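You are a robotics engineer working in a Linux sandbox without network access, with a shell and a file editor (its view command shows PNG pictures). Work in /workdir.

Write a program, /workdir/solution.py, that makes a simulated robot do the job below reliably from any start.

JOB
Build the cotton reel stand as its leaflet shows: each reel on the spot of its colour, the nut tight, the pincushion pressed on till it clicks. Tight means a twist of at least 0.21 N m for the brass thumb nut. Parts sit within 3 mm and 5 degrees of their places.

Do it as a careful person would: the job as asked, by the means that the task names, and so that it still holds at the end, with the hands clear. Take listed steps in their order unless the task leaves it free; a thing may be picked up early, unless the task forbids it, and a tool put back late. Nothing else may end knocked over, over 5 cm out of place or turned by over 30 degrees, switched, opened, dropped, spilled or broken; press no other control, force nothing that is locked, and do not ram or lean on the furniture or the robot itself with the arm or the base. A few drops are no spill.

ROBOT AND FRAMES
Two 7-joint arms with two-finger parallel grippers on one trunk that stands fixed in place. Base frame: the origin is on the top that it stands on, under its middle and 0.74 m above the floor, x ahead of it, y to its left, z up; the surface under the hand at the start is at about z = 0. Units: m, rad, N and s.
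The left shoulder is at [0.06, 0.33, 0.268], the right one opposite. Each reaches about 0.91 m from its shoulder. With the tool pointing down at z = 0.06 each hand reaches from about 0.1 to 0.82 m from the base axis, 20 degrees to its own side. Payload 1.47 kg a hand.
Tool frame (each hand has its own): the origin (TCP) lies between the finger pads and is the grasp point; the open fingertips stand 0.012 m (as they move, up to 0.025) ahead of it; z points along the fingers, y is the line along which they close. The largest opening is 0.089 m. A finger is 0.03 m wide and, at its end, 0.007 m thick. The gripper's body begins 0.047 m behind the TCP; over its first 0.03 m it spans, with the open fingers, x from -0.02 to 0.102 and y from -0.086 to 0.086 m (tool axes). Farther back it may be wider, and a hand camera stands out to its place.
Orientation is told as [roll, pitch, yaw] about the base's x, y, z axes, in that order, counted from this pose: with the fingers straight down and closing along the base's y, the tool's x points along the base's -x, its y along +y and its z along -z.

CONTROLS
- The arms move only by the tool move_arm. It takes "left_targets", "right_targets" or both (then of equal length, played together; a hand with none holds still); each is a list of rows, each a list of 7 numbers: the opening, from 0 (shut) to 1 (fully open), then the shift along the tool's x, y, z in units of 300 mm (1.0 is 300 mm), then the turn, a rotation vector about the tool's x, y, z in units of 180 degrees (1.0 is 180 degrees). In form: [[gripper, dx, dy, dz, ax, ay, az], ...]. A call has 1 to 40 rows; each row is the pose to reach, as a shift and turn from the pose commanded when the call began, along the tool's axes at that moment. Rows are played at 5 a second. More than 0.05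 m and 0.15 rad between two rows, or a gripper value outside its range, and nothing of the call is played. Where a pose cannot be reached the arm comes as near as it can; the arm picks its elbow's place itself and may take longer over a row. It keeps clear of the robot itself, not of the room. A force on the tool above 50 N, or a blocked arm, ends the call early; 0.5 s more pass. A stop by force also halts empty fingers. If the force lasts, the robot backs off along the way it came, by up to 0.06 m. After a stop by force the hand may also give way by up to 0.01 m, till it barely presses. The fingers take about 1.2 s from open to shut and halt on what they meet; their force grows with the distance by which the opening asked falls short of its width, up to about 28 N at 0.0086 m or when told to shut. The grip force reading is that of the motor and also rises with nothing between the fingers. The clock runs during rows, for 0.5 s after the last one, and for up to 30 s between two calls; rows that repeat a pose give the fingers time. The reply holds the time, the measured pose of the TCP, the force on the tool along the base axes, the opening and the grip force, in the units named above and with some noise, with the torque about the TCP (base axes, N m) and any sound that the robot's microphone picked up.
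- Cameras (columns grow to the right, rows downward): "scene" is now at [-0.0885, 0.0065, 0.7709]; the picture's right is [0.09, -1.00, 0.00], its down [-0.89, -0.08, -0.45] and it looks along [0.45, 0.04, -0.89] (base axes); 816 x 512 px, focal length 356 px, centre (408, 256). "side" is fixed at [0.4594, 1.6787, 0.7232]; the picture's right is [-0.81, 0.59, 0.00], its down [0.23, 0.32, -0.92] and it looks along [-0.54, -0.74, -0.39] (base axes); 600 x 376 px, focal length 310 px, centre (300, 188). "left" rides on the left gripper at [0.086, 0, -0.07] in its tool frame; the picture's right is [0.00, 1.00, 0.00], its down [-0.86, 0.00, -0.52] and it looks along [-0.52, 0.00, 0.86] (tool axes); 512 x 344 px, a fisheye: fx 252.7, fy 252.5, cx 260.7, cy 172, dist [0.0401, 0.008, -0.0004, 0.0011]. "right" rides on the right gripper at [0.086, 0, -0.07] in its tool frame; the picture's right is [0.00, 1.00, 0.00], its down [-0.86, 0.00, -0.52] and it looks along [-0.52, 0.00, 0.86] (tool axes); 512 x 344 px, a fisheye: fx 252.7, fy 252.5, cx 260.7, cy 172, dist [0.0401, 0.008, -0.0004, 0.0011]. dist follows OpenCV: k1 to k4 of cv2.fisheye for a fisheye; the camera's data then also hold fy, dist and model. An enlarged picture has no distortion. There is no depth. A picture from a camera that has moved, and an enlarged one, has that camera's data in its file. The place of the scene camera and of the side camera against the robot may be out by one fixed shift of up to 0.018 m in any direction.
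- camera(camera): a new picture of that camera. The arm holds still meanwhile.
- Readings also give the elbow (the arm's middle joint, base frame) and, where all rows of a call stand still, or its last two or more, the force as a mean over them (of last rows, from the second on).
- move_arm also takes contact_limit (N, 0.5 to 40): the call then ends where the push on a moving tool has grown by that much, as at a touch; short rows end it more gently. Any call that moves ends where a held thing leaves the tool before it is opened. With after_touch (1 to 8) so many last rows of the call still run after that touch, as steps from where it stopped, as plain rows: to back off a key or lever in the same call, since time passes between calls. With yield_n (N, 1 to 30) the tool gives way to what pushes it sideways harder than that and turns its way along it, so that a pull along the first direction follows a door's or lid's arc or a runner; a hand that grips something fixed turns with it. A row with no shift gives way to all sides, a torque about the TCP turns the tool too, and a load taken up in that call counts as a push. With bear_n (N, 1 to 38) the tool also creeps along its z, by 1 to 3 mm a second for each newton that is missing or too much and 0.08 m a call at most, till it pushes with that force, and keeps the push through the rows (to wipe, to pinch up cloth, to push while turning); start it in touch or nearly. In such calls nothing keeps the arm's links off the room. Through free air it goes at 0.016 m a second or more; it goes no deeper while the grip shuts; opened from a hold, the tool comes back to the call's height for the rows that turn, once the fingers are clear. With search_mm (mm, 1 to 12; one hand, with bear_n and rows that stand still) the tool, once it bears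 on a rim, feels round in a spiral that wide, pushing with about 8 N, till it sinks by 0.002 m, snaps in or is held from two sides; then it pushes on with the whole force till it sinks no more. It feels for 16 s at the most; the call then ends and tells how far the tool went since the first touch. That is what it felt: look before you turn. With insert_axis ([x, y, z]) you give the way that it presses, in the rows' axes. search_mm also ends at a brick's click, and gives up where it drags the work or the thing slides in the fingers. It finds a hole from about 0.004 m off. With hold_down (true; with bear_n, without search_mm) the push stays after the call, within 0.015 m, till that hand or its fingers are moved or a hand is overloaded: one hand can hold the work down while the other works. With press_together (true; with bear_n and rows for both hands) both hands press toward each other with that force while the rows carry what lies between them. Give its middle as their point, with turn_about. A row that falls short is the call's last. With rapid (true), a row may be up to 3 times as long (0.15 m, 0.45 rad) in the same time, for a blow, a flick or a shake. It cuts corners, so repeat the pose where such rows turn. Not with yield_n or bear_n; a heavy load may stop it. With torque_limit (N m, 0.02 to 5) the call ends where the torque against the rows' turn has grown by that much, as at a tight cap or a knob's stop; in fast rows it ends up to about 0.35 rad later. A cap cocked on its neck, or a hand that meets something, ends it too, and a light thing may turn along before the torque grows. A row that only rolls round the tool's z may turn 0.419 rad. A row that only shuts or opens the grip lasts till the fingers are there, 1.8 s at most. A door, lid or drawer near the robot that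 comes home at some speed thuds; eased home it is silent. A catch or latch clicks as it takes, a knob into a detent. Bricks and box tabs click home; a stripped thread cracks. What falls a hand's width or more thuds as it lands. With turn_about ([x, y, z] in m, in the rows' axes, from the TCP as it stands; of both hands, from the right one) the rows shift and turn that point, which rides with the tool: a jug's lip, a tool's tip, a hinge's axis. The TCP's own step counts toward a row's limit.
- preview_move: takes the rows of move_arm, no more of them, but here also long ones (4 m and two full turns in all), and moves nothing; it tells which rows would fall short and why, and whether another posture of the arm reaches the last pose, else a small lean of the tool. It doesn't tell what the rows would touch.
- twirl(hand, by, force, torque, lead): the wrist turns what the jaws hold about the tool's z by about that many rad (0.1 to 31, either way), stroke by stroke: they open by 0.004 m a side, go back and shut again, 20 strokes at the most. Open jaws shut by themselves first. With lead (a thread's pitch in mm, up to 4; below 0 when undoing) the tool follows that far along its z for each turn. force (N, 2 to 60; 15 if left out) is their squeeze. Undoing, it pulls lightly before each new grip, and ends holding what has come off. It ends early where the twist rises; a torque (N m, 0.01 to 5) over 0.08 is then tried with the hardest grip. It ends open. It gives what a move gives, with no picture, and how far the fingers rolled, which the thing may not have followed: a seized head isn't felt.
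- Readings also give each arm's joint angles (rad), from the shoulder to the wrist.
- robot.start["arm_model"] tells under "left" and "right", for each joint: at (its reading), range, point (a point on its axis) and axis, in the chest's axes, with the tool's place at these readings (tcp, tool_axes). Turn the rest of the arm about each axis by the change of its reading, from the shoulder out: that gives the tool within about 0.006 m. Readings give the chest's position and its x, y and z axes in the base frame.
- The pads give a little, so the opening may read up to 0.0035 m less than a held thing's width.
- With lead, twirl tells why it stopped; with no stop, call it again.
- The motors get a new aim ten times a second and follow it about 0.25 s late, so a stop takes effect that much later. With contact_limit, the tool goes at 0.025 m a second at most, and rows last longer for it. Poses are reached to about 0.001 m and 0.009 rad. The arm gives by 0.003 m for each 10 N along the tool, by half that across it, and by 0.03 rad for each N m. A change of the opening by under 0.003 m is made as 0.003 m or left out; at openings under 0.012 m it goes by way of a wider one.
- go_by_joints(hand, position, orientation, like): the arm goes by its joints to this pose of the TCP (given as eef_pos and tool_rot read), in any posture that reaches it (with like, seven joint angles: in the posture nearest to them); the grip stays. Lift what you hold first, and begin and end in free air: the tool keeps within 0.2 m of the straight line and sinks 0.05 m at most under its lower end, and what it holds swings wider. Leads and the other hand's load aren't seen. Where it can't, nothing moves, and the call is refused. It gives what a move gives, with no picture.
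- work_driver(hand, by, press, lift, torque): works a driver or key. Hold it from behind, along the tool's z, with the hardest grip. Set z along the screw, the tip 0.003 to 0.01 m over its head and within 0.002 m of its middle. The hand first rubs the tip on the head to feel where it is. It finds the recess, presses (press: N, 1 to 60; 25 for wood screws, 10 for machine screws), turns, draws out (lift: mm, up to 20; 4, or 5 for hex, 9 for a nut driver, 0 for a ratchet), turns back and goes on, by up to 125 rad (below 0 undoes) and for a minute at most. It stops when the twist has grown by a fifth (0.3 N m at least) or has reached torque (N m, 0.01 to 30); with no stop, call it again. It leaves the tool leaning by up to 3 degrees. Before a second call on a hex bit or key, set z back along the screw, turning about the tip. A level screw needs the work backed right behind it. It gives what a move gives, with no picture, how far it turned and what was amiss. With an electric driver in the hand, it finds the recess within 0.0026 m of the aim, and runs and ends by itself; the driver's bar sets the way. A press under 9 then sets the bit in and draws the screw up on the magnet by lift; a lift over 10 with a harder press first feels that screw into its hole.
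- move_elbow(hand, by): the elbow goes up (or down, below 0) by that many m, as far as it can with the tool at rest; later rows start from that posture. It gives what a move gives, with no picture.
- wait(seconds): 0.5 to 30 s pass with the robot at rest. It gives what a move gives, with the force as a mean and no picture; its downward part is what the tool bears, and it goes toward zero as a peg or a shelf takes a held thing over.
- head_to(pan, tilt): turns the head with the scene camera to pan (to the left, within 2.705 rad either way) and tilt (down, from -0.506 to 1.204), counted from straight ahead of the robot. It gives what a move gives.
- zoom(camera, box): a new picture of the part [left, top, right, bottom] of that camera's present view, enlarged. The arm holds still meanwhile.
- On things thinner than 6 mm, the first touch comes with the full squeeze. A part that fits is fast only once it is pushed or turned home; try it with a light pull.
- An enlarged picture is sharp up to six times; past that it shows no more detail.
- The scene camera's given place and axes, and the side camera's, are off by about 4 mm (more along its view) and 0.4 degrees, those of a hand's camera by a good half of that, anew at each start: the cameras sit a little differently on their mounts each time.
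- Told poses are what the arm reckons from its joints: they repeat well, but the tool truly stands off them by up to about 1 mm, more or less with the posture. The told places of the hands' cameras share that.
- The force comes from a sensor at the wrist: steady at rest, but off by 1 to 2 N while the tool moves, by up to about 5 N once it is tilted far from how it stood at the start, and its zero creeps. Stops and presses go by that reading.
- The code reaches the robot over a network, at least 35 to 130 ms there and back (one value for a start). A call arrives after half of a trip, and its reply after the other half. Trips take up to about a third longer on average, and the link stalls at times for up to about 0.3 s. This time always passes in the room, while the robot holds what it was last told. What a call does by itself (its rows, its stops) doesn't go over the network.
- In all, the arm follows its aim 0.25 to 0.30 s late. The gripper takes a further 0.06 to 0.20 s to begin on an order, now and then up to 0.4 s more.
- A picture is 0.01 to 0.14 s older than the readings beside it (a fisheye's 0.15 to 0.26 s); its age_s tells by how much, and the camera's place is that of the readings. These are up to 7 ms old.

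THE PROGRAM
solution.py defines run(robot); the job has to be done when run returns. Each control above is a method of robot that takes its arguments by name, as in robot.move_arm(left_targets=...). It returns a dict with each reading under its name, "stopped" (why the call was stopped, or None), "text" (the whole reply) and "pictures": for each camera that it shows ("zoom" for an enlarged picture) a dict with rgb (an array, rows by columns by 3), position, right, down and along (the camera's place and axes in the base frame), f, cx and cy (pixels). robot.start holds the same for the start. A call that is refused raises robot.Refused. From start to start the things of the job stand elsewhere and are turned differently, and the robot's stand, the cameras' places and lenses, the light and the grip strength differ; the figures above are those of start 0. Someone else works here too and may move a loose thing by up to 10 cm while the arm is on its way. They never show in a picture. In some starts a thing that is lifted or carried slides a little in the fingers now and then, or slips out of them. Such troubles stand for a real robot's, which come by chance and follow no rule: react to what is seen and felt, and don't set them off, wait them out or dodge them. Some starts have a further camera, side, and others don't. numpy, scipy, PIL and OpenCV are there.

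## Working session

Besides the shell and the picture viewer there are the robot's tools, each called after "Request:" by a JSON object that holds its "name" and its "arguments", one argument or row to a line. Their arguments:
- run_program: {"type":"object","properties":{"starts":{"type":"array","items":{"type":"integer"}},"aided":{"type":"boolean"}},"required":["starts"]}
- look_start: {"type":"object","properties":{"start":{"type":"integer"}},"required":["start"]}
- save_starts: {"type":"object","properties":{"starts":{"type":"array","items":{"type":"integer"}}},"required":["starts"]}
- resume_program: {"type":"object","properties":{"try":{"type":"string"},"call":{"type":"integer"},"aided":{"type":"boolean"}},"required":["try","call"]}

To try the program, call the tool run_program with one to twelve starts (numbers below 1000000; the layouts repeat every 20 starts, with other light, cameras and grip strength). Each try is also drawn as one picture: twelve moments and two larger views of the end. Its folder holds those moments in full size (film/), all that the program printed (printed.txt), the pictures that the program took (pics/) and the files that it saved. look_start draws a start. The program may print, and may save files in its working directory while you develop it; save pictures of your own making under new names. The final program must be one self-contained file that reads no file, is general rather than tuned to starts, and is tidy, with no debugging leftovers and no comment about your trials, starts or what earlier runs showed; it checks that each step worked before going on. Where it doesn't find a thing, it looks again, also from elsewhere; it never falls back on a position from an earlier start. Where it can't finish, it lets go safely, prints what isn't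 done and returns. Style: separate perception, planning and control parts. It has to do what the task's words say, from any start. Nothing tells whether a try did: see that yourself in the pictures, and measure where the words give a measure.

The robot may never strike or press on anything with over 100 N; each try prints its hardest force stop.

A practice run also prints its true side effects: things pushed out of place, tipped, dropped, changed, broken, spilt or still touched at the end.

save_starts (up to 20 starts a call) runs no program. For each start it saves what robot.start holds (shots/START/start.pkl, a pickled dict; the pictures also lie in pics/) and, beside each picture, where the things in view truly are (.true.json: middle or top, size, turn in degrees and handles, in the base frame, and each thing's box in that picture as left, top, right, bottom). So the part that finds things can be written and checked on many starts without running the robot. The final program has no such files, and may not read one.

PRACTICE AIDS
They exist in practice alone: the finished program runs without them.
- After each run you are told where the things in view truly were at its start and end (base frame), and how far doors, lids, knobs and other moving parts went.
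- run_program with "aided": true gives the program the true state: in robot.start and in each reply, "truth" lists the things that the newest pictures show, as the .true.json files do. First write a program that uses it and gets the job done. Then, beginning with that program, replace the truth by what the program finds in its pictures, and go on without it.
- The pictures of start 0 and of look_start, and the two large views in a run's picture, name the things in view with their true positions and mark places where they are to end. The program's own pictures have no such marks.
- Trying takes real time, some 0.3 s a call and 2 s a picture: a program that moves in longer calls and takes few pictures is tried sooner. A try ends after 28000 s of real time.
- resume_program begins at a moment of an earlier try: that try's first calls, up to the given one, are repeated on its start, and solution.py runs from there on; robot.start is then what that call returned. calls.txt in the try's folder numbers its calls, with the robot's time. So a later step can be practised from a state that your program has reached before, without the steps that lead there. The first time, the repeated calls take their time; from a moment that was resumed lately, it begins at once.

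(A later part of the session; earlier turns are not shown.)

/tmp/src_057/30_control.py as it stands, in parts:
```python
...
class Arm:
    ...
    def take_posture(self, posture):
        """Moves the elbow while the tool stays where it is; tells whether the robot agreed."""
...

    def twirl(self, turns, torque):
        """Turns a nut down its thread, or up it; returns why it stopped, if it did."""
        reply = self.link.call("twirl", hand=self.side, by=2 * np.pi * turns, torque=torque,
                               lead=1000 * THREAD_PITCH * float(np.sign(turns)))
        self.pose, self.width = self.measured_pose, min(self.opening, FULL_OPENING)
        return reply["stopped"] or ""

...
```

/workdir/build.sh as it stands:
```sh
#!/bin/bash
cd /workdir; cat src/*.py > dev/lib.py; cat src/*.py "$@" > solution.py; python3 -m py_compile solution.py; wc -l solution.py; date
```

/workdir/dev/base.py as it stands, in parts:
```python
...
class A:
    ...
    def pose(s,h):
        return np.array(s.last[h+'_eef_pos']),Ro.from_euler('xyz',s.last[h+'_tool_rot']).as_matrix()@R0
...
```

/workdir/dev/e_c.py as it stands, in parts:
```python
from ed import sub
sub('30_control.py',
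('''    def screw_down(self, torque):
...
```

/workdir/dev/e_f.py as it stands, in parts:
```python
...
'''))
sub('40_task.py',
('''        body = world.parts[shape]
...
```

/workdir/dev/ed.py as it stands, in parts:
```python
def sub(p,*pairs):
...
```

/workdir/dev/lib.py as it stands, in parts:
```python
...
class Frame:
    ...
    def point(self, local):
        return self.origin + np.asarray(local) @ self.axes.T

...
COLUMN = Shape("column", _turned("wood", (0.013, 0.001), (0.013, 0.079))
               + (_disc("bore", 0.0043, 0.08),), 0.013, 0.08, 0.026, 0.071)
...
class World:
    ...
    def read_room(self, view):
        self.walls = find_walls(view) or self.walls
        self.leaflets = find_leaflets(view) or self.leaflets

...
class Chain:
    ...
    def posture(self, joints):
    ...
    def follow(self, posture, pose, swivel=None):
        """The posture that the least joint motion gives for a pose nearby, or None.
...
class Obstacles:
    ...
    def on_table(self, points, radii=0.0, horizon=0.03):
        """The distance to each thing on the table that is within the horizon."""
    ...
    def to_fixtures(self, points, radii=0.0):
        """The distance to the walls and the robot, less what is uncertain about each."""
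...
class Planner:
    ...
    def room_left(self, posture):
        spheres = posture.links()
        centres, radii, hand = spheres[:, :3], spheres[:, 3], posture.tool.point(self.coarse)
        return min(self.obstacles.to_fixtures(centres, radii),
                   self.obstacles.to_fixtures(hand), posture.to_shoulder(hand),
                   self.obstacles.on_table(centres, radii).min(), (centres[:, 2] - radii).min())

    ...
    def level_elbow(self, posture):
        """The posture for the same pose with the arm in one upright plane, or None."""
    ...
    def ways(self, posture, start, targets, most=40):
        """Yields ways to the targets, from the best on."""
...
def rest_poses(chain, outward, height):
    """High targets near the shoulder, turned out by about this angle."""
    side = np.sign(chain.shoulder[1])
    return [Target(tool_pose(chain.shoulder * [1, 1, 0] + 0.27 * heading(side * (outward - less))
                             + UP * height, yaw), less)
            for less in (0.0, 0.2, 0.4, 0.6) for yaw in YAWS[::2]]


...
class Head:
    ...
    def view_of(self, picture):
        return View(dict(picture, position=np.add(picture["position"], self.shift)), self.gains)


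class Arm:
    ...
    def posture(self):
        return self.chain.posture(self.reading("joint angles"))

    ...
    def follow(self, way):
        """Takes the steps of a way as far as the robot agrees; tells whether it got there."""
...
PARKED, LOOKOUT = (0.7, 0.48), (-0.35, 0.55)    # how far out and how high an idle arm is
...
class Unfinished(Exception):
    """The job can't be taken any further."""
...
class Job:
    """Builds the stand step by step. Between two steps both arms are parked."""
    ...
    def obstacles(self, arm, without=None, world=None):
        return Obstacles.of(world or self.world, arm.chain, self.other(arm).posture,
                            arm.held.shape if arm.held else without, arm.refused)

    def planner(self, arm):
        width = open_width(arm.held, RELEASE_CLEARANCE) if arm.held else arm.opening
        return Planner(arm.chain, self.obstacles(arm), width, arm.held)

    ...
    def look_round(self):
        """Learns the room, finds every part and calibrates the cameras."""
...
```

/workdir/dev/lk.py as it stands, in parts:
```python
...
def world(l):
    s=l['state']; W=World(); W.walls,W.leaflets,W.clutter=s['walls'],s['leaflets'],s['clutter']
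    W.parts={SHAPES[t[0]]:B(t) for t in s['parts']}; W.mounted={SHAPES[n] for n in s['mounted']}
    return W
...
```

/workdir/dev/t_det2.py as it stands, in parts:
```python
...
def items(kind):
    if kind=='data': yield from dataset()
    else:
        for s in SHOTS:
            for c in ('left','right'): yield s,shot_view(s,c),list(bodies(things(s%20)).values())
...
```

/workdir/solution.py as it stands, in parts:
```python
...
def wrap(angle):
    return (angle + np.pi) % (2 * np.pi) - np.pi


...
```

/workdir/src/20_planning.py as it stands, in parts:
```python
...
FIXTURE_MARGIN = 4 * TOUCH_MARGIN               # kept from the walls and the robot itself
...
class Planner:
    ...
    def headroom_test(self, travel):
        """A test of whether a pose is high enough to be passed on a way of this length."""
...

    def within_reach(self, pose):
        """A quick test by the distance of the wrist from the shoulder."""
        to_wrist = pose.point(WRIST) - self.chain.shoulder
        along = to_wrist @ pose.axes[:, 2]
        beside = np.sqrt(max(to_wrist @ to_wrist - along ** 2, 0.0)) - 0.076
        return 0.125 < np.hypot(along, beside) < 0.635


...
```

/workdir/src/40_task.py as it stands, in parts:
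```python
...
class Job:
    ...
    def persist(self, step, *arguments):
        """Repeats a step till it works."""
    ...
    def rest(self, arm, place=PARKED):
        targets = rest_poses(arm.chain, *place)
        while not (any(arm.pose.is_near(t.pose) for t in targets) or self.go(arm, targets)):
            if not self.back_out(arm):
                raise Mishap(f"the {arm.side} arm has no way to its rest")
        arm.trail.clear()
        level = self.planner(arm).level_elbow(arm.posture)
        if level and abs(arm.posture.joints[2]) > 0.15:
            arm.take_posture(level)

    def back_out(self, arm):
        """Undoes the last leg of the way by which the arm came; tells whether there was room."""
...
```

Request:
{"name": "run_program", "arguments": {
  "starts": [272]
}}

```text
start 272: the program ran to its end; ended at 1066 s after 616 calls; force stops 0; side effects: none; picture: runs/060_start272/film.png
truly, at the start (base frame, m): reel stand base middle [0.224, 0.025, 0.09], turned 93.0 degrees; red cotton reel middle [0.227, 0.256, 0.023], turned -143.0 degrees; orange cotton reel middle [0.432, 0.357, 0.023], turned -13.0 degrees; yellow cotton reel middle [0.306, 0.218, 0.023], turned 50.0 degrees; green cotton reel middle [0.291, 0.324, 0.023], turned -160.0 degrees; blue cotton reel middle [0.421, 0.018, 0.023], turned -66.0 degrees; purple cotton reel middle [0.16, 0.174, 0.023], turned 75.0 degrees; small white cotton reel middle [0.455, -0.075, 0.016], turned 61.0 degrees; small black cotton reel middle [0.412, -0.179, 0.016], turned 21.0 degrees; small pink cotton reel middle [0.362, -0.111, 0.016], turned 29.0 degrees; turned column middle [0.374, 0.373, 0.04], turned -91.0 degrees; upper tier middle [0.183, -0.229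, 0.022], turned -8.0 degrees; brass thumb nut middle [0.403, -0.311, 0.007], turned -84.0 degrees; pincushion middle [0.342, -0.244, 0.019], turned -85.0 degrees; reel stand leaflet middle [0.624, 0.074, 0.133], turned -90.0 degrees
truly, at the end (base frame, m): reel stand base middle [0.224, 0.025, 0.09], turned 93.0 degrees; red cotton reel middle [0.222, 0.089, 0.049], turned -127.0 degrees; orange cotton reel middle [0.167, 0.055, 0.049], turned 73.0 degrees; yellow cotton reel middle [0.17, -0.01, 0.049], turned 112.0 degrees; green cotton reel middle [0.227, -0.039, 0.049], turned -143.0 degrees; blue cotton reel middle [0.281, -0.005, 0.049], turned 57.0 degrees; purple cotton reel middle [0.279, 0.06, 0.049], turned -117.0 degrees; small white cotton reel middle [0.204, 0.055, 0.13], turned 52.0 degrees; small black cotton reel middle [0.207, -0.009, 0.13], turned 48.0 degrees; small pink cotton reel middle [0.262, 0.025, 0.13], turned 153.0 degrees; turned column middle [0.224, 0.025, 0.066], turned -98.0 degrees; upper tier middle [0.224, 0.024, 0.128], turned 93.0 degrees; brass thumb nut middle [0.224, 0.025, 0.157], turned -119.0 degrees; pincushion middle [0.224, 0.025, 0.188], turned -86.0 degrees; red peg middle [0.401, 0.58, 0.065], turned 90.0 degrees
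Trying again: the column slipped out of the fingers.
The stand is built.
```

```bash
cd /workdir; cp solution.py /tmp/solution_060.py; for d in runs/058_* runs/059_* runs/060_*; do echo "$d $(stat -c '%y' $d/solution.py | cut -c12-19) $(stat -c '%y' $d/pics/000_scene.png | cut -c12-19) $(stat -c '%y' $d/film.png | cut -c12-19)"; done; ls runs | cut -d_ -f1 | uniq -c | sort -rn | head -4
```

```text
runs/058_start255 02:11:21 00:00:00 00:00:00
runs/058_start256 02:11:22 00:00:00 00:00:00
runs/058_start260 02:11:40 00:00:00 00:00:00
runs/058_start261 02:11:22 00:00:00 00:00:00
runs/058_start262 02:11:39 00:00:00 00:00:00
runs/058_start263 02:11:22 00:00:00 00:00:00
runs/059_start264 02:40:47 00:00:00 00:00:00
runs/059_start266 02:40:47 00:00:00 00:00:00
runs/059_start268 02:40:47 00:00:00 00:00:00
runs/059_start270 02:41:09 00:00:00 00:00:00
runs/059_start272 02:41:08 00:00:00 00:00:00
runs/059_start299 02:40:47 00:00:00 00:00:00
runs/060_start272 03:12:15 00:00:00 00:00:00
     12 016
     10 011
      6 059
      6 058
```

```bash
cd /workdir && for d in runs/011_* runs/012_* runs/016_* runs/017_*; do echo "$d $(stat -c '%y' $d/solution.py | cut -c12-19) $(stat -c '%y' $d | cut -c12-19) $(wc -l < $d/calls.txt)"; done; for d in runs/058_* runs/059_* runs/060_*; do echo "$d $(stat -c '%y' $d/solution.py | cut -c12-19) $(stat -c '%y' $d | cut -c12-19)"; done
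```

```text
runs/011_start1 05:49:34 05:51:00 73
runs/011_start10 05:49:52 05:51:09 60
runs/011_start11 05:49:52 05:51:16 70
runs/011_start15 05:50:06 05:51:28 66
runs/011_start16 05:49:34 05:50:55 69
runs/011_start19 05:50:10 05:51:27 69
runs/011_start2 05:49:34 05:50:59 69
runs/011_start3 05:49:52 05:51:13 69
runs/011_start4 05:49:49 05:51:23 73
runs/011_start5 05:49:34 05:51:04 67
runs/012_start19 06:24:35 06:27:23 162
runs/016_start0 08:00:23 08:00:24 
runs/016_start1 08:00:24 08:59:42 696
runs/016_start10 08:00:44 08:00:49 
runs/016_start11 08:00:44 08:00:48 
runs/016_start12 08:01:04 08:31:03 184
runs/016_start14 08:01:06 09:17:59 778
runs/016_start18 08:00:44 08:00:47 
runs/016_start19 08:01:06 09:10:20 799
runs/016_start3 08:00:23 08:00:24 
runs/016_start6 08:01:02 09:12:43 885
runs/016_start8 08:00:45 08:09:10 13
runs/016_start9 08:00:25 08:00:26 
runs/017_start5 09:22:57 09:23:26 24
runs/058_start255 02:11:21 02:39:49
runs/058_start256 02:11:22 02:31:03
runs/058_start260 02:11:40 02:33:58
runs/058_start261 02:11:22 02:31:17
runs/058_start262 02:11:39 02:32:53
runs/058_start263 02:11:22 02:34:53
runs/059_start264 02:40:47 03:03:34
runs/059_start266 02:40:47 03:07:43
runs/059_start268 02:40:47 03:03:05
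runs/059_start270 02:41:09 03:03:49
runs/059_start272 02:41:08 03:05:08
runs/059_start299 02:40:47 03:03:25
runs/060_start272 03:12:15 03:33:16bash: runs/016_start0/calls.txt: No such file or directory
bash: runs/016_start10/calls.txt: No such file or directory
bash: runs/016_start11/calls.txt: No such file or directory
bash: runs/016_start18/calls.txt: No such file or directory
bash: runs/016_start3/calls.txt: No such file or directory
bash: runs/016_start9/calls.txt: No such file or directory
```

Request:
{"name": "run_program", "arguments": {
  "starts": [267,269,271,273,277,278]
}}

```text
start 267: the program ran to its end; ended at 932 s after 469 calls; force stops 0; side effects: none; picture: runs/061_start267/film.png
truly, at the start (base frame, m): reel stand base middle [0.356, 0.057, 0.09], turned -103.0 degrees; red cotton reel middle [0.097, 0.064, 0.023], turned 115.0 degrees; orange cotton reel middle [0.415, 0.239, 0.023], turned -166.0 degrees; yellow cotton reel middle [0.298, 0.243, 0.023], turned -108.0 degrees; green cotton reel middle [0.268, -0.087, 0.023], turned 82.0 degrees; blue cotton reel middle [0.213, 0.124, 0.023], turned -171.0 degrees; purple cotton reel middle [0.494, 0.29, 0.023], turned -47.0 degrees; small white cotton reel middle [0.13, -0.178, 0.016], turned 76.0 degrees; small black cotton reel middle [0.276, -0.193, 0.016], turned -176.0 degrees; small pink cotton reel middle [0.291, -0.31, 0.016], turned -61.0 degrees; turned column middle [0.368, 0.323, 0.04], turned 41.0 degrees; upper tier middle [0.381, -0.178, 0.022], turned 168.0 degrees; brass thumb nut middle [0.353, -0.28, 0.007], turned -72.0 degrees; pincushion middle [0.437, -0.292, 0.019], turned -89.0 degrees; reel stand leaflet middle [0.578, 0.026,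 0.133], turned -91.0 degrees; red peg middle [0.351, 0.53, 0.065], turned 90.0 degrees
truly, at the end (base frame, m): reel stand base middle [0.356, 0.057, 0.09], turned -102.0 degrees; red cotton reel middle [0.342, -0.005, 0.049], turned -112.0 degrees; orange cotton reel middle [0.404, 0.015, 0.049], turned -41.0 degrees; yellow cotton reel middle [0.416, 0.077, 0.049], turned -157.0 degrees; green cotton reel middle [0.368, 0.119, 0.049], turned 103.0 degrees; blue cotton reel middle [0.308, 0.1, 0.049], turned -128.0 degrees; purple cotton reel middle [0.294, 0.038, 0.049], turned -113.0 degrees; small white cotton reel middle [0.367, 0.022, 0.13], turned -30.0 degrees; small black cotton reel middle [0.381, 0.084, 0.13], turned 139.0 degrees; small pink cotton reel middle [0.321, 0.065, 0.13], turned 52.0 degrees; turned column middle [0.355, 0.057, 0.066], turned 34.0 degrees; upper tier middle [0.356, 0.057, 0.128], turned -103.0 degrees; brass thumb nut middle [0.356, 0.057, 0.157], turned -126.0 degrees; pincushion middle [0.356, 0.057, 0.188], turned -90.0 degrees; red peg middle [0.351, 0.53, 0.065], turned 90.0 degrees; red peg middle [0.351, 0.59, 0.065], turned 90.0 degrees
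The stand is built.

start 269: the program ran to its end; ended at 953 s after 488 calls; force stops 0; side effects: none; picture: runs/061_start269/film.png
truly, at the start (base frame, m): reel stand base middle [0.378, 0.06, 0.09], turned -90.0 degrees; red cotton reel middle [0.198, 0.093, 0.023], turned 114.0 degrees; orange cotton reel middle [0.358, 0.359, 0.023], turned -58.0 degrees; yellow cotton reel middle [0.201, 0.185, 0.023], turned -41.0 degrees; green cotton reel middle [0.456, 0.385, 0.023], turned 149.0 degrees; blue cotton reel middle [0.471, -0.096, 0.023], turned -12.0 degrees; purple cotton reel middle [0.246, 0.017, 0.023], turned -81.0 degrees; small white cotton reel middle [0.491, -0.215, 0.016], turned 133.0 degrees; small black cotton reel middle [0.168, -0.039, 0.016], turned 113.0 degrees; small pink cotton reel middle [0.254, -0.235, 0.016], turned 64.0 degrees; turned column middle [0.457, 0.253, 0.04], turned 127.0 degrees; upper tier middle [0.336, -0.116, 0.022], turned 91.0 degrees; brass thumb nut middle [0.231, -0.065, 0.007], turned -116.0 degrees; pincushion middle [0.522, -0.305, 0.019], turned -95.0 degrees; reel stand leaflet middle [0.627, 0.06, 0.133], turned -90.0 degrees; red peg middle [0.401, 0.58, 0.065], turned 90.0 degrees
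truly, at the end (base frame, m): reel stand base middle [0.378, 0.06, 0.09], turned -90.0 degrees; red cotton reel middle [0.377, -0.005, 0.049], turned 83.0 degrees; orange cotton reel middle [0.433, 0.027, 0.049], turned -153.0 degrees; yellow cotton reel middle [0.433, 0.091, 0.049], turned 7.0 degrees; green cotton reel middle [0.378, 0.124, 0.049], turned -172.0 degrees; blue cotton reel middle [0.322, 0.091, 0.049], turned -68.0 degrees; purple cotton reel middle [0.322, 0.027, 0.049], turned -75.0 degrees; small white cotton reel middle [0.397, 0.027, 0.13], turned -107.0 degrees; small black cotton reel middle [0.396, 0.092, 0.13], turned 162.0 degrees; small pink cotton reel middle [0.341, 0.058, 0.13], turned 67.0 degrees; turned column middle [0.378, 0.061, 0.066], turned 118.0 degrees; upper tier middle [0.378, 0.06, 0.128], turned -89.0 degrees; brass thumb nut middle [0.378, 0.06, 0.157], turned -153.0 degrees; pincushion middle [0.378, 0.06, 0.188], turned -95.0 degrees; red peg middle [0.401, 0.58, 0.065], turned 90.0 degrees
The stand is built.

start 271: the program ran to its end; ended at 938 s after 495 calls; force stops 0; side effects: none; picture: runs/061_start271/film.png
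truly, at the start (base frame, m): reel stand base middle [0.378, -0.107, 0.09], turned 179.0 degrees; red cotton reel middle [0.389, 0.248, 0.023], turned 83.0 degrees; orange cotton reel middle [0.184, 0.093, 0.023], turned -168.0 degrees; yellow cotton reel middle [0.233, -0.016, 0.023], turned -142.0 degrees; green cotton reel middle [0.107, 0.065, 0.023], turned 148.0 degrees; blue cotton reel middle [0.457, 0.15, 0.023], turned -15.0 degrees; purple cotton reel middle [0.348, 0.125, 0.023], turned 50.0 degrees; small white cotton reel middle [0.213, -0.16, 0.016], turned -60.0 degrees; small black cotton reel middle [0.275, -0.231, 0.016], turned -15.0 degrees; small pink cotton reel middle [0.12, -0.219, 0.016], turned -175.0 degrees; turned column middle [0.48, 0.229, 0.04], turned 166.0 degrees; upper tier middle [0.399, -0.334, 0.022], turned -108.0 degrees; brass thumb nut middle [0.148, -0.473, 0.007], turned -65.0 degrees; pincushion middle [0.25, -0.441, 0.019], turned -68.0 degrees; reel stand leaflet middle [0.613, -0.163, 0.133], turned -92.0 degrees
truly, at the end (base frame, m): reel stand base middle [0.378, -0.106, 0.09], turned -180.0 degrees; red cotton reel middle [0.314, -0.107, 0.049], turned 143.0 degrees; orange cotton reel middle [0.346, -0.163, 0.049], turned -111.0 degrees; yellow cotton reel middle [0.41, -0.163, 0.049], turned -82.0 degrees; green cotton reel middle [0.443, -0.106, 0.049], turned -151.0 degrees; blue cotton reel middle [0.41, -0.051, 0.049], turned -133.0 degrees; purple cotton reel middle [0.346, -0.052, 0.049], turned 52.0 degrees; small white cotton reel middle [0.344, -0.126, 0.13], turned 4.0 degrees; small black cotton reel middle [0.408, -0.126, 0.13], turned 129.0 degrees; small pink cotton reel middle [0.377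, -0.07, 0.13], turned 159.0 degrees; turned column middle [0.378, -0.106, 0.066], turned 159.0 degrees; upper tier middle [0.377, -0.107, 0.128], turned 179.0 degrees; brass thumb nut middle [0.378, -0.106, 0.157], turned 8.0 degrees; pincushion middle [0.378, -0.106, 0.188], turned -39.0 degrees; red peg middle [0.401, 0.44, 0.065], turned 90.0 degrees
The stand is built.

start 273: the program ran to its end; ended at 1002 s after 557 calls; force stops 0; side effects: none; picture: runs/061_start273/film.png
truly, at the start (base frame, m): reel stand base middle [0.379, -0.034, 0.09], turned -97.0 degrees; red cotton reel middle [0.357, 0.348, 0.023], turned 9.0 degrees; orange cotton reel middle [0.312, 0.218, 0.023], turned -16.0 degrees; yellow cotton reel middle [0.494, 0.282, 0.023], turned -85.0 degrees; green cotton reel middle [0.314, 0.149, 0.023], turned -22.0 degrees; blue cotton reel middle [0.402, 0.288, 0.023], turned -54.0 degrees; purple cotton reel middle [0.206, -0.053, 0.023], turned 127.0 degrees; small white cotton reel middle [0.448, -0.196, 0.016], turned -145.0 degrees; small black cotton reel middle [0.177, 0.064, 0.016], turned 99.0 degrees; small pink cotton reel middle [0.456, 0.096, 0.016], turned -70.0 degrees; turned column middle [0.264, 0.352, 0.04], turned 167.0 degrees; upper tier middle [0.332, -0.216, 0.022], turned -79.0 degrees; brass thumb nut middle [0.214, -0.125, 0.007], turned 141.0 degrees; pincushion middle [0.537, -0.27, 0.019], turned -58.0 degrees; reel stand leaflet middle [0.604, 0.002, 0.133], turned -90.0 degrees; red peg middle [0.401, 0.58, 0.065], turned 90.0 degrees
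truly, at the end (base frame, m): reel stand base middle [0.379, -0.034, 0.09], turned -97.0 degrees; red cotton reel middle [0.37, -0.098, 0.049], turned 161.0 degrees; orange cotton reel middle [0.429, -0.072, 0.049], turned -73.0 degrees; yellow cotton reel middle [0.437, -0.008, 0.049], turned 139.0 degrees; green cotton reel middle [0.385, 0.03, 0.049], turned -8.0 degrees; blue cotton reel middle [0.326, 0.004, 0.049], turned 17.0 degrees; purple cotton reel middle [0.319, -0.059, 0.049], turned 9.0 degrees; small white cotton reel middle [0.392, -0.067, 0.13], turned -161.0 degrees; small black cotton reel middle [0.4, -0.003, 0.13], turned 127.0 degrees; small pink cotton reel middle [0.341, -0.03, 0.13], turned -84.0 degrees; turned column middle [0.378, -0.034, 0.066], turned 151.0 degrees; upper tier middle [0.378, -0.034, 0.128], turned -96.0 degrees; brass thumb nut middle [0.379, -0.034, 0.157], turned 102.0 degrees; pincushion middle [0.379, -0.034, 0.188], turned -54.0 degrees; red peg middle [0.401, 0.58, 0.065], turned 90.0 degrees
Trying again: the right arm was stopped: stopped in row 4 (right hand): the held thing left the tool; the commanded pose is now the measured one.
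The stand is built.

start 277: the program ran to its end; ended at 1122 s after 607 calls; force stops 0; side effects: none; picture: runs/061_start277/film.png
truly, at the start (base frame, m): reel stand base middle [0.409, 0.051, 0.09], turned 94.0 degrees; red cotton reel middle [0.337, 0.214, 0.023], turned 128.0 degrees; orange cotton reel middle [0.598, 0.39, 0.023], turned -119.0 degrees; yellow cotton reel middle [0.325, 0.457, 0.023], turned -92.0 degrees; green cotton reel middle [0.417, 0.198, 0.023], turned 34.0 degrees; blue cotton reel middle [0.24, 0.159, 0.023], turned -6.0 degrees; purple cotton reel middle [0.46, 0.381, 0.023], turned -135.0 degrees; small white cotton reel middle [0.142, 0.072, 0.016], turned -17.0 degrees; small black cotton reel middle [0.241, -0.075, 0.016], turned 71.0 degrees; small pink cotton reel middle [0.256, 0.075, 0.016], turned 16.0 degrees; turned column middle [0.173, 0.133, 0.04], turned -162.0 degrees; upper tier middle [0.129, -0.155, 0.022], turned -126.0 degrees; brass thumb nut middle [0.371, -0.288, 0.007], turned -162.0 degrees; pincushion middle [0.339, -0.112, 0.019], turned -103.0 degrees; red peg middle [0.458, 0.58, 0.065], turned 90.0 degrees; red peg middle [0.401, 0.58, 0.065], turned 90.0 degrees
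truly, at the end (base frame, m): reel stand base middle [0.409, 0.051, 0.09], turned 94.0 degrees; red cotton reel middle [0.404, 0.116, 0.049], turned 156.0 degrees; orange cotton reel middle [0.351, 0.08, 0.049], turned -68.0 degrees; yellow cotton reel middle [0.356, 0.016, 0.049], turned -59.0 degrees; green cotton reel middle [0.413, -0.012, 0.049], turned 97.0 degrees; blue cotton reel middle [0.467, 0.025, 0.049], turned 78.0 degrees; purple cotton reel middle [0.461, 0.088, 0.049], turned -7.0 degrees; small white cotton reel middle [0.387, 0.082, 0.13], turned 9.0 degrees; small black cotton reel middle [0.393, 0.018, 0.13], turned -170.0 degrees; small pink cotton reel middle [0.445, 0.055, 0.13], turned -44.0 degrees; turned column middle [0.409, 0.051, 0.066], turned -169.0 degrees; upper tier middle [0.409, 0.051, 0.128], turned 95.0 degrees; brass thumb nut middle [0.409, 0.051, 0.157], turned -155.0 degrees; pincushion middle [0.409, 0.051, 0.188], turned -102.0 degrees; red peg middle [0.401, 0.58, 0.065], turned 90.0 degrees
Trying again: the upper tier is not between the fingers.
Trying again: the upper tier is not where it was.
The stand is built.

start 278: the program ran to its end; ended at 11 s after 4 calls; force stops 0; side effects: none; picture: runs/061_start278/film.png
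truly, at the start (base frame, m): reel stand base middle [0.352, 0.097, 0.09], turned 100.0 degrees; red cotton reel middle [0.238, 0.303, 0.023], turned -150.0 degrees; orange cotton reel middle [0.304, 0.342, 0.023], turned -23.0 degrees; yellow cotton reel middle [0.282, 0.456, 0.023], turned -54.0 degrees; green cotton reel middle [0.485, 0.143, 0.023], turned 1.0 degrees; blue cotton reel middle [0.417, 0.297, 0.023], turned -93.0 degrees; purple cotton reel middle [0.191, 0.13, 0.023], turned 8.0 degrees; small white cotton reel middle [0.165, -0.228, 0.016], turned 145.0 degrees; small black cotton reel middle [0.307, -0.262, 0.016], turned -147.0 degrees; small pink cotton reel middle [0.541, -0.277, 0.016], turned 172.0 degrees; turned column middle [0.569, 0.363, 0.04], turned -143.0 degrees; upper tier middle [0.353, -0.172, 0.022], turned 175.0 degrees; brass thumb nut middle [0.213, -0.061, 0.007], turned -20.0 degrees; pincushion middle [0.429, -0.333, 0.019], turned -166.0 degrees; red peg middle [0.458, 0.58, 0.065], turned 90.0 degrees; red peg middle [0.401, 0.58, 0.065], turned 90.0 degrees
truly, at the end (base frame, m): reel stand base middle [0.352, 0.097, 0.09], turned 100.0 degrees; red cotton reel middle [0.238, 0.303, 0.023], turned -150.0 degrees; orange cotton reel middle [0.304, 0.342, 0.023], turned -23.0 degrees; yellow cotton reel middle [0.282, 0.456, 0.023], turned -54.0 degrees; green cotton reel middle [0.485, 0.143, 0.023], turned 1.0 degrees; blue cotton reel middle [0.417, 0.297, 0.023], turned -93.0 degrees; purple cotton reel middle [0.191, 0.13, 0.023], turned 8.0 degrees; small white cotton reel middle [0.165, -0.228, 0.016], turned 145.0 degrees; small black cotton reel middle [0.307, -0.262, 0.016], turned -147.0 degrees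; small pink cotton reel middle [0.541, -0.277, 0.016], turned 172.0 degrees; turned column middle [0.569, 0.363, 0.04], turned -143.0 degrees; upper tier middle [0.353, -0.172, 0.022], turned 175.0 degrees; brass thumb nut middle [0.213, -0.061, 0.007], turned -20.0 degrees; pincushion middle [0.429, -0.333, 0.019], turned -166.0 degrees; red peg middle [0.458, 0.58, 0.065], turned 90.0 degrees; red peg middle [0.401, 0.58, 0.065], turned 90.0 degrees
Trying again: the left arm has no way to its rest.
While withdrawing: the left arm has no way to its rest.
Trying again: the left arm has no way to its rest.
While withdrawing: the left arm has no way to its rest.
Trying again: the left arm has no way to its rest.
While withdrawing: the left arm has no way to its rest.
Trying again: the left arm has no way to its rest.
While withdrawing: the left arm has no way to its rest.
Trying again: the left arm has no way to its rest.
While withdrawing: the left arm has no way to its rest.
Trying again: the left arm has no way to its rest.
While withdrawing: the left arm has no way to its rest.
Trying again: the left arm has no way to its rest.
While withdrawing: the left arm has no way to its rest.
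Trying again: the left arm has no way to its rest.
While withdrawing: the left arm has no way to its rest.
Trying again: the left arm has no way to its rest.
While withdrawing: the left arm has no way to its rest.
Trying again: the left arm has no way to its rest.
While withdrawing: the left arm has no way to its rest.
While withdrawing: the left arm has no way to its rest.
Stopped because 10 attempts at one step failed. Not done: the column is not in its place; the red reel is not in its place; the orange reel is not in its place; the yellow reel is not in its place; the green reel is not in its place; the blue reel is not in its place; the purple reel is not in its place; the upper tier is not in its place; the small white reel is not in its place; the small black reel is not in its place; the small pink reel is not in its place; the thumb nut is not in its place; the pincushion is not in its place; the nut is not tight; the pincushion is not pressed on.
```

Request:
{"name": "save_starts", "arguments": {
  "starts": [278]
}}

```text
shots/278: start.pkl, pics/000_scene.true.json, pics/000_right.true.json, pics/000_left.true.json, pics/000_side.true.json
```

```bash
cd /workdir/dev && cat ../runs/061_start278/calls.txt; ls ../runs/061_start278/pics; sed -n '/^def rest_poses/,/^def /p' ../src/20_planning.py; cat > t_278.py <<'EOF'
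import sys, json, glob, pickle, time
from lib import *
np.set_printoptions(precision=3, suppress=True, linewidth=200)
def load(f):
    d = json.load(open(f.replace('.png', '.json'))); d['rgb'] = cv2.imread(f)[..., ::-1].copy(); return d
class R:
    start = pickle.load(open('/workdir/shots/278/start.pkl', 'rb'))
    class Refused(Exception): pass
job = Job(R()); W = job.world
for f in sorted(glob.glob('/workdir/runs/061_start278/pics/*_scene.png')):
    W.read_room(job.head.view_of(load(f))); print(f[-14:], W.walls, W.leaflets)
for arm in job.arms:
    P = job.planner(arm); print(arm.side, arm.pose.origin, arm.posture.joints, P.room_left(arm.posture))
    pts = arm.pose.point(P.coarse); print('  table', P.obstacles.on_table(pts).min(), 'fix', P.obstacles.to_fixtures(pts))
    print('  ways', next(P.ways(arm.posture, arm.pose, rest_poses(arm.chain, *LOOKOUT)), None) is not None)
EOF
timeout 60 python3 t_278.py
```

```text
1 1.2 s head_to
2 1.3 s camera
3 6.6 s preview_move
4 10.6 s move_arm
000_left.json
000_left.png
000_right.json
000_right.png
000_scene.json
000_scene.png
000_side.json
000_side.png
002_scene.json
002_scene.png
def rest_poses(chain, outward, height):
    """High targets near the shoulder, turned out by about this angle."""
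    side = np.sign(chain.shoulder[1])
    return [Target(tool_pose(chain.shoulder * [1, 1, 0] + 0.27 * heading(side * (outward - less))
                             + UP * height, yaw), less)
            for less in (0.0, 0.2, 0.4, 0.6) for yaw in YAWS[::2]]
/000_scene.png (0.7500000000000002, -0.55) [array([0.52 , 0.092, 0.   ]), array([0.55 , 0.926, 0.   ])]
/002_scene.png (0.7500000000000002, -0.546) [array([0.52 , 0.092, 0.   ])]
left [0.493 0.346 0.266] [-1.553  0.838  1.932  2.028 -0.77   1.511 -2.552] 0.03
  table 0.03 fix 0.18336611402262892
  ways False
right [ 0.545 -0.084  0.353] [ 0.126  0.262  0.421  1.377 -0.106  1.525 -2.602] 0.03
  table 0.03 fix 0.13140000000000018
  ways True
```

View /workdir/runs/061_start278/pics/002_scene.png

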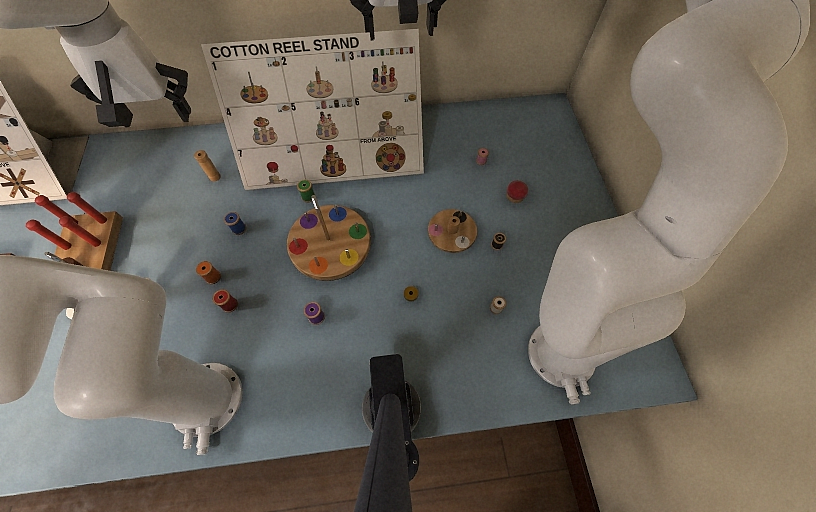

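```bash
cd /workdir && sed -n '/^class Chain/,/^class Obstacles/p' src/20_planning.py; python3 - <<'EOF'
import pickle,glob
for f in sorted(glob.glob('/workdir/shots/*/start.pkl')):
    s=pickle.load(open(f,'rb'))
    if max(abs(s[k+'_joint angles'][2]) for k in ('left','right'))>0.6: print(f,[s[k+'_joint angles'] for k in ('left','right')])
s=pickle.load(open('/workdir/shots/278/start.pkl','rb')); print(s['left_elbow'], s['left_tool_rot'], [j['range'] for j in s['arm_model']['left']['joints']] if 'joints' in s['arm_model']['left'] else s['arm_model']['left'].keys())
EOF
```

```text
class Chain:
    """The joints of one arm."""

    def __init__(self, model, chest):
        self.rest = np.array(model["at"])
        self.low, self.high = np.transpose(model["range"]) + [[0.05], [-0.05]]
        self.low[2], self.high[2] = SWIVEL_RANGE
        self.low[3], self.high[3] = ELBOW_RANGE
        self.low[4], self.high[4] = FOREARM_RANGE
        self.low[5] = LEAST_BEND
        self.points = np.add(model["point"], chest)
        self.axes = model["axis"] / np.linalg.norm(model["axis"], axis=1, keepdims=True)
        self.tool = Frame(np.add(model["tcp"], chest), np.transpose(model["tool_axes"]))
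        self.shoulder = self.points[1]

    def posture(self, joints):
        rotation, shift = np.eye(3), np.zeros(3)
        points, axes = np.empty((7, 3)), np.empty((7, 3))
        for k, angle in enumerate(joints - self.rest):
            points[k], axes[k] = rotation @ self.points[k] + shift, rotation @ self.axes[k]
            rotation = rotation @ turn(self.axes[k] * angle)
            shift = points[k] - rotation @ self.points[k]
        return Posture(joints, Frame(shift, rotation).carry(self.tool), points, axes)

    def follow(self, posture, pose, swivel=None):
        """The posture that the least joint motion gives for a pose nearby, or None.

        This is how the arm itself follows rows. A swivel fixes the third joint.
        """
        before = posture.joints
        for _ in range(3):
            tool = posture.tool
            jacobian = np.vstack([np.cross(posture.axes, tool.origin - posture.points).T,
                                  posture.axes.T, np.eye(7)[2] * (swivel is not None)])
            error = np.concatenate([pose.origin - tool.origin,
                                    rotation_vector(pose.axes @ tool.axes.T),
                                    [(swivel or 0.0) - posture.joints[2]]])
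            step = np.linalg.solve(jacobian.T @ jacobian + 1e-6 * np.eye(7), jacobian.T @ error)
            posture = self.posture(posture.joints + step)
        joints = posture.joints
        within = np.all((joints >= np.minimum(self.low, before - 0.01))
                        & (joints <= np.maximum(self.high, before + 0.01)))
        smooth = abs(joints - before).max() < 0.6
        reached = np.linalg.norm(posture.tool.origin - pose.origin) < 0.001
        return posture if within and smooth and reached else None

    def bearing(self, point):
        return np.arctan2(*(point - self.shoulder)[1::-1])

    def reach(self, point):
        return np.linalg.norm((point - self.shoulder)[..., :2], axis=-1)


# ---- Obstacles -----------------------------------------------------------------------

def surface_points(boxes, spacing):
    points = []
    for low, high in boxes:
        lines = [np.linspace(a, b, 1 + int(np.ceil((b - a) / spacing))) for a, b in zip(low, high)]
        grid = np.stack(np.meshgrid(*lines), -1).reshape(-1, 3)
        on_face = np.isclose(grid[:, :2], low[:2]) | np.isclose(grid[:, :2], high[:2])
        points.append(grid[on_face.any(1) | np.isclose(grid[:, 2], high[2])])
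    return np.vstack(points)


@lru_cache(maxsize=None)
def hand_points(opening, spacing):
    return surface_points(HAND_BOXES + finger_boxes(opening), spacing)


@dataclass(frozen=True)
class Obstacles:
/workdir/shots/1/start.pkl [[0.543, 0.175, 0.178, 1.496, -0.031, 1.473, -2.419], [-0.955, -0.667, 0.66, 2.347, 0.398, 1.367, 2.649]]
/workdir/shots/100/start.pkl [[0.923, -0.553, -0.328, 2.234, -0.173, 1.44, -2.475], [1.412, -0.517, -0.895, 2.257, -0.417, 1.251, -2.419]]
/workdir/shots/105/start.pkl [[1.339, -0.632, -0.794, 2.201, -0.44, 1.429, -2.423], [0.565, -0.096, -0.052, 2.056, -0.005, 1.183, -2.625]]
/workdir/shots/106/start.pkl [[0.686, -0.286, -0.257, 2.121, -0.075, 1.302, -2.684], [1.234, -0.401, -0.749, 2.227, -0.286, 1.23, -2.517]]
/workdir/shots/107/start.pkl [[0.674, -0.264, -0.255, 2.241, -0.072, 1.157, -2.686], [1.41, -0.518, -0.883, 2.239, -0.412, 1.276, -2.419]]
/workdir/shots/108/start.pkl [[0.648, -0.412, -0.295, 2.288, -0.122, 1.25, -2.726], [1.412, -0.517, -0.897, 2.264, -0.419, 1.246, -2.417]]
/workdir/shots/109/start.pkl [[1.309, -0.389, -0.942, 2.08, -0.323, 1.312, -2.651], [1.054, -0.483, -0.403, 2.164, -0.185, 1.429, -2.423]]
/workdir/shots/111/start.pkl [[0.754, 0.038, 0.08, 1.747, -0.003, 1.356, -2.306], [-1.08, -0.195, 0.714, 1.991, 0.133, 1.3, 2.73]]
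/workdir/shots/116/start.pkl [[0.695, -0.23, -0.028, 2.04, -0.007, 1.332, -2.471], [1.466, -0.789, -0.99, 2.278, -0.641, 1.408, -2.374]]
/workdir/shots/117/start.pkl [[-0.86, -0.63, 0.614, 2.36, 0.358, 1.333, 2.712], [0.461, -0.031, 0.096, 1.974, 0.003, 1.201, -2.585]]
/workdir/shots/119/start.pkl [[1.4, -0.812, -0.819, 2.251, -0.56, 1.522, -2.342], [0.843, -0.286, -0.187, 2.142, -0.054, 1.281, -2.463]]
/workdir/shots/12/start.pkl [[0.682, -0.225, -0.241, 2.201, -0.056, 1.157, -2.672], [1.456, -0.316, -0.904, 2.133, -0.264, 1.222, -2.473]]
/workdir/shots/13/start.pkl [[0.621, -0.485, -0.293, 2.243, -0.138, 1.368, -2.752], [1.445, -0.398, -0.892, 2.149, -0.323, 1.267, -2.449]]
/workdir/shots/15/start.pkl [[0.785, -0.342, -0.386, 2.274, -0.136, 1.189, -2.669], [1.471, -0.461, -0.878, 2.082, -0.356, 1.379, -2.423]]
/workdir/shots/16/start.pkl [[0.84, -0.262, -0.173, 2.135, -0.047, 1.264, -2.456], [1.353, -0.648, -0.794, 2.187, -0.449, 1.452, -2.414]]
/workdir/shots/17/start.pkl [[0.836, -0.681, -0.496, 2.325, -0.307, 1.442, -2.663], [1.401, -0.133, -0.623, 1.972, -0.08, 1.278, -2.335]]
/workdir/shots/18/start.pkl [[1.267, -0.419, -1.0, 2.145, -0.368, 1.251, -2.712], [0.658, -0.195, 0.023, 1.939, 0.005, 1.398, -2.463]]
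/workdir/shots/278/start.pkl [[-1.553, 0.838, 1.932, 2.028, -0.77, 1.511, -2.552], [0.126, 0.262, 0.421, 1.377, -0.106, 1.525, -2.602]]
/workdir/shots/3/start.pkl [[0.693, -0.234, -0.239, 2.103, -0.058, 1.267, -2.663], [1.365, -0.616, -0.827, 2.227, -0.449, 1.382, -2.412]]
/workdir/shots/5/start.pkl [[1.141, -0.681, -0.651, 2.201, -0.391, 1.517, -2.513], [1.454, -0.323, -0.888, 2.087, -0.26, 1.271, -2.471]]
/workdir/shots/6/start.pkl [[1.403, -0.405, -1.056, 2.155, -0.374, 1.216, -2.62], [1.452, -0.377, -0.915, 2.19, -0.318, 1.206, -2.452]]
/workdir/shots/9/start.pkl [[1.581, -0.45, -1.018, 2.197, -0.407, 1.222, -2.377], [1.44, -0.424, -0.894, 2.175, -0.344, 1.262, -2.44]]
[0.1122, 0.5339, 0.478] [0.0, 0.0, 0.002] dict_keys(['at', 'range', 'point', 'axis', 'slides', 'tcp', 'tool_axes'])
```

```bash
cd /workdir/dev && cat >> t_278.py <<'EOF'
arm = job.arms[0]; P = job.planner(arm); ch = arm.chain
print('level', P.level_elbow(arm.posture))
for n in (9, 17, 33):
    p = arm.posture
    for s in np.linspace(p.joints[2], 0, n)[1:]:
        q = ch.follow(p, p.tool, s)
        if q is None: print(n, 'stuck at', p.joints); break
        p = q
    else: print(n, 'ok', p.joints, P.room_left(p))
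# self-motion
p = arm.posture; d = None
for k in range(30):
    J = np.vstack([np.cross(p.axes, p.tool.origin - p.points).T, p.axes.T]); v = np.linalg.svd(J)[2][-1]
    v = v * np.sign(v @ d) if d is not None else v * -np.sign(v[4] * p.joints[4]); d = v
    p = ch.posture(p.joints + 0.12 * v)
    if k % 2: print(p.joints, p.points[3], round(P.room_left(p), 3))
EOF
timeout 60 python3 t_278.py | tail -20
```

```text
  ways True
level None
9 stuck at [-1.553  0.838  1.932  2.028 -0.77   1.511 -2.552]
17 stuck at [-1.553  0.838  1.932  2.028 -0.77   1.511 -2.552]
33 stuck at [-1.553  0.838  1.932  2.028 -0.77   1.511 -2.552]
[-1.632  0.695  1.918  2.044 -0.656  1.414 -2.64 ] [0.099 0.507 0.504] 0.03
[-1.72   0.556  1.924  2.058 -0.535  1.332 -2.735] [0.088 0.475 0.526] 0.03
[-1.823  0.427  1.959  2.071 -0.413  1.268 -2.834] [0.081 0.442 0.543] 0.03
[-1.951  0.316  2.033  2.08  -0.3    1.225 -2.925] [0.078 0.411 0.554] 0.03
[-2.105  0.235  2.148  2.085 -0.209  1.201 -2.999] [0.077 0.387 0.56 ] 0.03
[-2.272  0.183  2.289  2.088 -0.146  1.189 -3.051] [0.078 0.37  0.562] 0.03
[-2.443  0.152  2.444  2.089 -0.102  1.184 -3.087] [0.078 0.359 0.564] 0.03
[-2.616  0.133  2.604  2.09  -0.069  1.181 -3.113] [0.079 0.35  0.564] 0.03
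[-2.788  0.121  2.767  2.09  -0.044  1.179 -3.135] [0.079 0.343 0.565] 0.03
[-2.961  0.114  2.931  2.09  -0.021  1.179 -3.153] [0.08  0.338 0.565] 0.03
[-3.133  0.11   3.096  2.09  -0.001  1.178 -3.169] [0.08  0.332 0.565] 0.03
[-3.305  0.11   3.261  2.09   0.018  1.178 -3.185] [0.08  0.327 0.565] 0.03
[-3.478  0.113  3.426  2.09   0.038  1.179 -3.202] [0.081 0.322 0.565] 0.03
[-3.65   0.12   3.591  2.09   0.06   1.18  -3.219] [0.082 0.316 0.565] 0.03
[-3.823  0.131  3.754  2.09   0.084  1.181 -3.239] [0.082 0.309 0.564] 0.03
```

```bash
cd /workdir/dev && cat > e_g.py <<'EOF'
from ed import sub
sub('20_planning.py',
('''    def within_reach(self, pose):
''', '''    def leaps(self, posture, targets):
        """Yields postures at the targets to which the joints have a free straight way.

        They are for an arm whose shoulder is turned over: by rows its elbow never comes level.
        """
        if abs(posture.joints[2]) < np.pi / 2:
            return
        twin = posture.joints.copy()
        twin[:3] = wrap(twin[:3] * [1, -1, 1] + [np.pi, 0.0, np.pi])
        twin, is_free = self.chain.posture(twin), self.headroom_test(1.0)
        for way in self.ways(twin, twin.tool, targets):
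            between = map(self.chain.posture, np.linspace(posture.joints, way.posture.joints, 30))
            if all(self.room_left(p) > FIXTURE_MARGIN and is_free(p.tool) for p in between):
                yield way.posture

    def within_reach(self, pose):
'''))
sub('30_control.py',
('''    def twirl(self, turns, torque):
''', '''    def leap_to(self, posture):
        """Goes by the joints to a posture at another place; tells whether the robot agreed."""
        self.pose = posture.tool
        agreed = self.take_posture(posture)
        self.pose = self.measured_pose
        return agreed

    def twirl(self, turns, torque):
'''))
sub('40_task.py',
('''            if not self.back_out(arm):
                raise''', '''            leaps = self.planner(arm).leaps(arm.posture, targets)
            if not (self.back_out(arm) or any(map(arm.leap_to, leaps))):
                raise'''))
EOF
python3 e_g.py; cd ..; ./build.sh; python3 dev/lint.py; awk 'length>100' solution.py | wc -l; cp solution.py /tmp/solution_062.py; cd dev; head -11 t_278.py > t_278b.py; cat >> t_278b.py <<'EOF'
arm = job.arms[0]; t0 = time.time()
for p in itertools.islice(job.planner(arm).leaps(arm.posture, rest_poses(arm.chain, *LOOKOUT)), 3):
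    print(p.joints, p.tool.origin, time.time() - t0, [arm.chain.posture(q).tool.origin.round(2).tolist() for q in np.linspace(arm.posture.joints, p.joints, 6)])
EOF
timeout 40 python3 t_278b.py; cat > res278.py <<'EOF'


import pickle
def run(robot):
    st = pickle.load(open('/workdir/shots/278/start.pkl', 'rb')); now = dict(robot.start)
    class R:
        start = {**st, **{k: v for k, v in now.items() if k != 'pictures'}}
        Refused = robot.Refused
        def __getattr__(s, k): return getattr(robot, k)
    job = Job(R())
    job.persist(job.find_room); job.persist(job.rest_both, LOOKOUT)
    print([a.posture.joints.round(2) for a in job.arms])
    job.persist(job.rest_both); print([a.posture.joints.round(2) for a in job.arms])
EOF
```

```text
2559 solution.py
unused def run 2551
long function resemblance 43
[]
0
/000_scene.png (0.7500000000000002, -0.55) [array([0.52 , 0.092, 0.   ]), array([0.55 , 0.926, 0.   ])]
/002_scene.png (0.7500000000000002, -0.546) [array([0.52 , 0.092, 0.   ])]
[ 0.206 -0.363  0.084  1.369  0.036  2.134 -2.838] [0.314 0.237 0.562] 0.14955592155456543 [[0.49, 0.34, 0.27], [0.48, 0.32, 0.22], [0.47, 0.31, 0.25], [0.45, 0.28, 0.33], [0.4, 0.25, 0.45], [0.31, 0.24, 0.56]]
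[ 0.074 -0.369  0.16   1.369  0.068  2.137 -2.357] [0.314 0.237 0.562] 0.23807573318481445 [[0.49, 0.34, 0.27], [0.48, 0.33, 0.22], [0.47, 0.32, 0.25], [0.45, 0.29, 0.33], [0.4, 0.25, 0.45], [0.31, 0.24, 0.56]]
[ 0.007 -0.373  0.198  1.368  0.085  2.138 -1.856] [0.314 0.237 0.562] 0.32132744789123535 [[0.49, 0.34, 0.27], [0.48, 0.33, 0.23], [0.47, 0.32, 0.25], [0.45, 0.3, 0.34], [0.4, 0.26, 0.45], [0.31, 0.24, 0.56]]
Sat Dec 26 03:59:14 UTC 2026
```

```bash
cd /workdir && ./build.sh dev/res278.py
```

```text
2572 solution.py
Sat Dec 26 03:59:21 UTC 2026
```

Request:
{"name": "resume_program", "arguments": {
  "try": "061_start278",
  "call": 1
}}

```text
start 278: the program ran to its end; ended at 23 s after 14 calls; force stops 0; side effects: none; picture: runs/063_start278/film.png
truly, at the start (base frame, m): reel stand base middle [0.352, 0.097, 0.09], turned 100.0 degrees; red cotton reel middle [0.238, 0.303, 0.023], turned -150.0 degrees; orange cotton reel middle [0.304, 0.342, 0.023], turned -23.0 degrees; yellow cotton reel middle [0.282, 0.456, 0.023], turned -54.0 degrees; green cotton reel middle [0.485, 0.143, 0.023], turned 1.0 degrees; blue cotton reel middle [0.417, 0.297, 0.023], turned -93.0 degrees; purple cotton reel middle [0.191, 0.13, 0.023], turned 8.0 degrees; small white cotton reel middle [0.165, -0.228, 0.016], turned 145.0 degrees; small black cotton reel middle [0.307, -0.262, 0.016], turned -147.0 degrees; small pink cotton reel middle [0.541, -0.277, 0.016], turned 172.0 degrees; turned column middle [0.569, 0.363, 0.04], turned -143.0 degrees; upper tier middle [0.353, -0.172, 0.022], turned 175.0 degrees; brass thumb nut middle [0.213, -0.061, 0.007], turned -20.0 degrees; pincushion middle [0.429, -0.333, 0.019], turned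 -166.0 degrees; red peg middle [0.458, 0.58, 0.065], turned 90.0 degrees; red peg middle [0.401, 0.58, 0.065], turned 90.0 degrees
truly, at the end (base frame, m): reel stand base middle [0.352, 0.097, 0.09], turned 100.0 degrees; red cotton reel middle [0.238, 0.303, 0.023], turned -150.0 degrees; orange cotton reel middle [0.304, 0.342, 0.023], turned -23.0 degrees; yellow cotton reel middle [0.282, 0.456, 0.023], turned -54.0 degrees; green cotton reel middle [0.485, 0.143, 0.023], turned 1.0 degrees; blue cotton reel middle [0.417, 0.297, 0.023], turned -93.0 degrees; purple cotton reel middle [0.191, 0.13, 0.023], turned 8.0 degrees; small white cotton reel middle [0.165, -0.228, 0.016], turned 145.0 degrees; small black cotton reel middle [0.307, -0.262, 0.016], turned -147.0 degrees; small pink cotton reel middle [0.541, -0.277, 0.016], turned 172.0 degrees; turned column middle [0.569, 0.363, 0.04], turned -143.0 degrees; upper tier middle [0.353, -0.172, 0.022], turned 175.0 degrees; brass thumb nut middle [0.213, -0.061, 0.007], turned -20.0 degrees; pincushion middle [0.429, -0.333, 0.019], turned -166.0 degrees; red peg middle [0.401, 0.58, 0.065], turned 90.0 degrees
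[array([ 0.23, -0.36,  0.07,  1.37,  0.03,  2.13, -2.83]), array([ 0.36, -0.36, -0.  ,  1.37, -0.  ,  2.13, -2.26])]
[array([-0.65, -0.52, -0.02,  1.74, -0.02,  1.92, -2.24]), array([-0.25, -0.53, -0.14,  1.74, -0.07,  1.93, -1.97])]
```

```bash
cd /workdir && ./build.sh; cmp solution.py /tmp/solution_062.py && echo final-restored; cat runs/062_start278/calls.txt | tr '\n' ';'
```

```text
2559 solution.py
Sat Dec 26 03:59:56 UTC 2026
final-restoredcat: runs/062_start278/calls.txt: No such file or directory
```

```bash
cd /workdir && cat > dev/res278b.py <<'EOF'


import pickle, time
def run(robot):
    st = pickle.load(open('/workdir/shots/278/start.pkl', 'rb')); now = dict(robot.start); t0 = time.time()
    class R:
        start = {**st, **{k: v for k, v in now.items() if k != 'pictures'}}
        Refused = robot.Refused
        def __getattr__(s, k):
            if time.time() - t0 > 420: raise Unfinished('out of test time')
            return getattr(robot, k)
    job = Job(R())
    try:
        job.look_round(); print('found', len(job.world.parts), [a.calibrated for a in job.arms])
        job.persist(job.mount, COLUMN); print('mounted', [s.name for s in job.world.mounted])
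    except Unfinished as e: print(e)
EOF
./build.sh dev/res278b.py
```

```text
2575 solution.py
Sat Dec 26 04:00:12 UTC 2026
```

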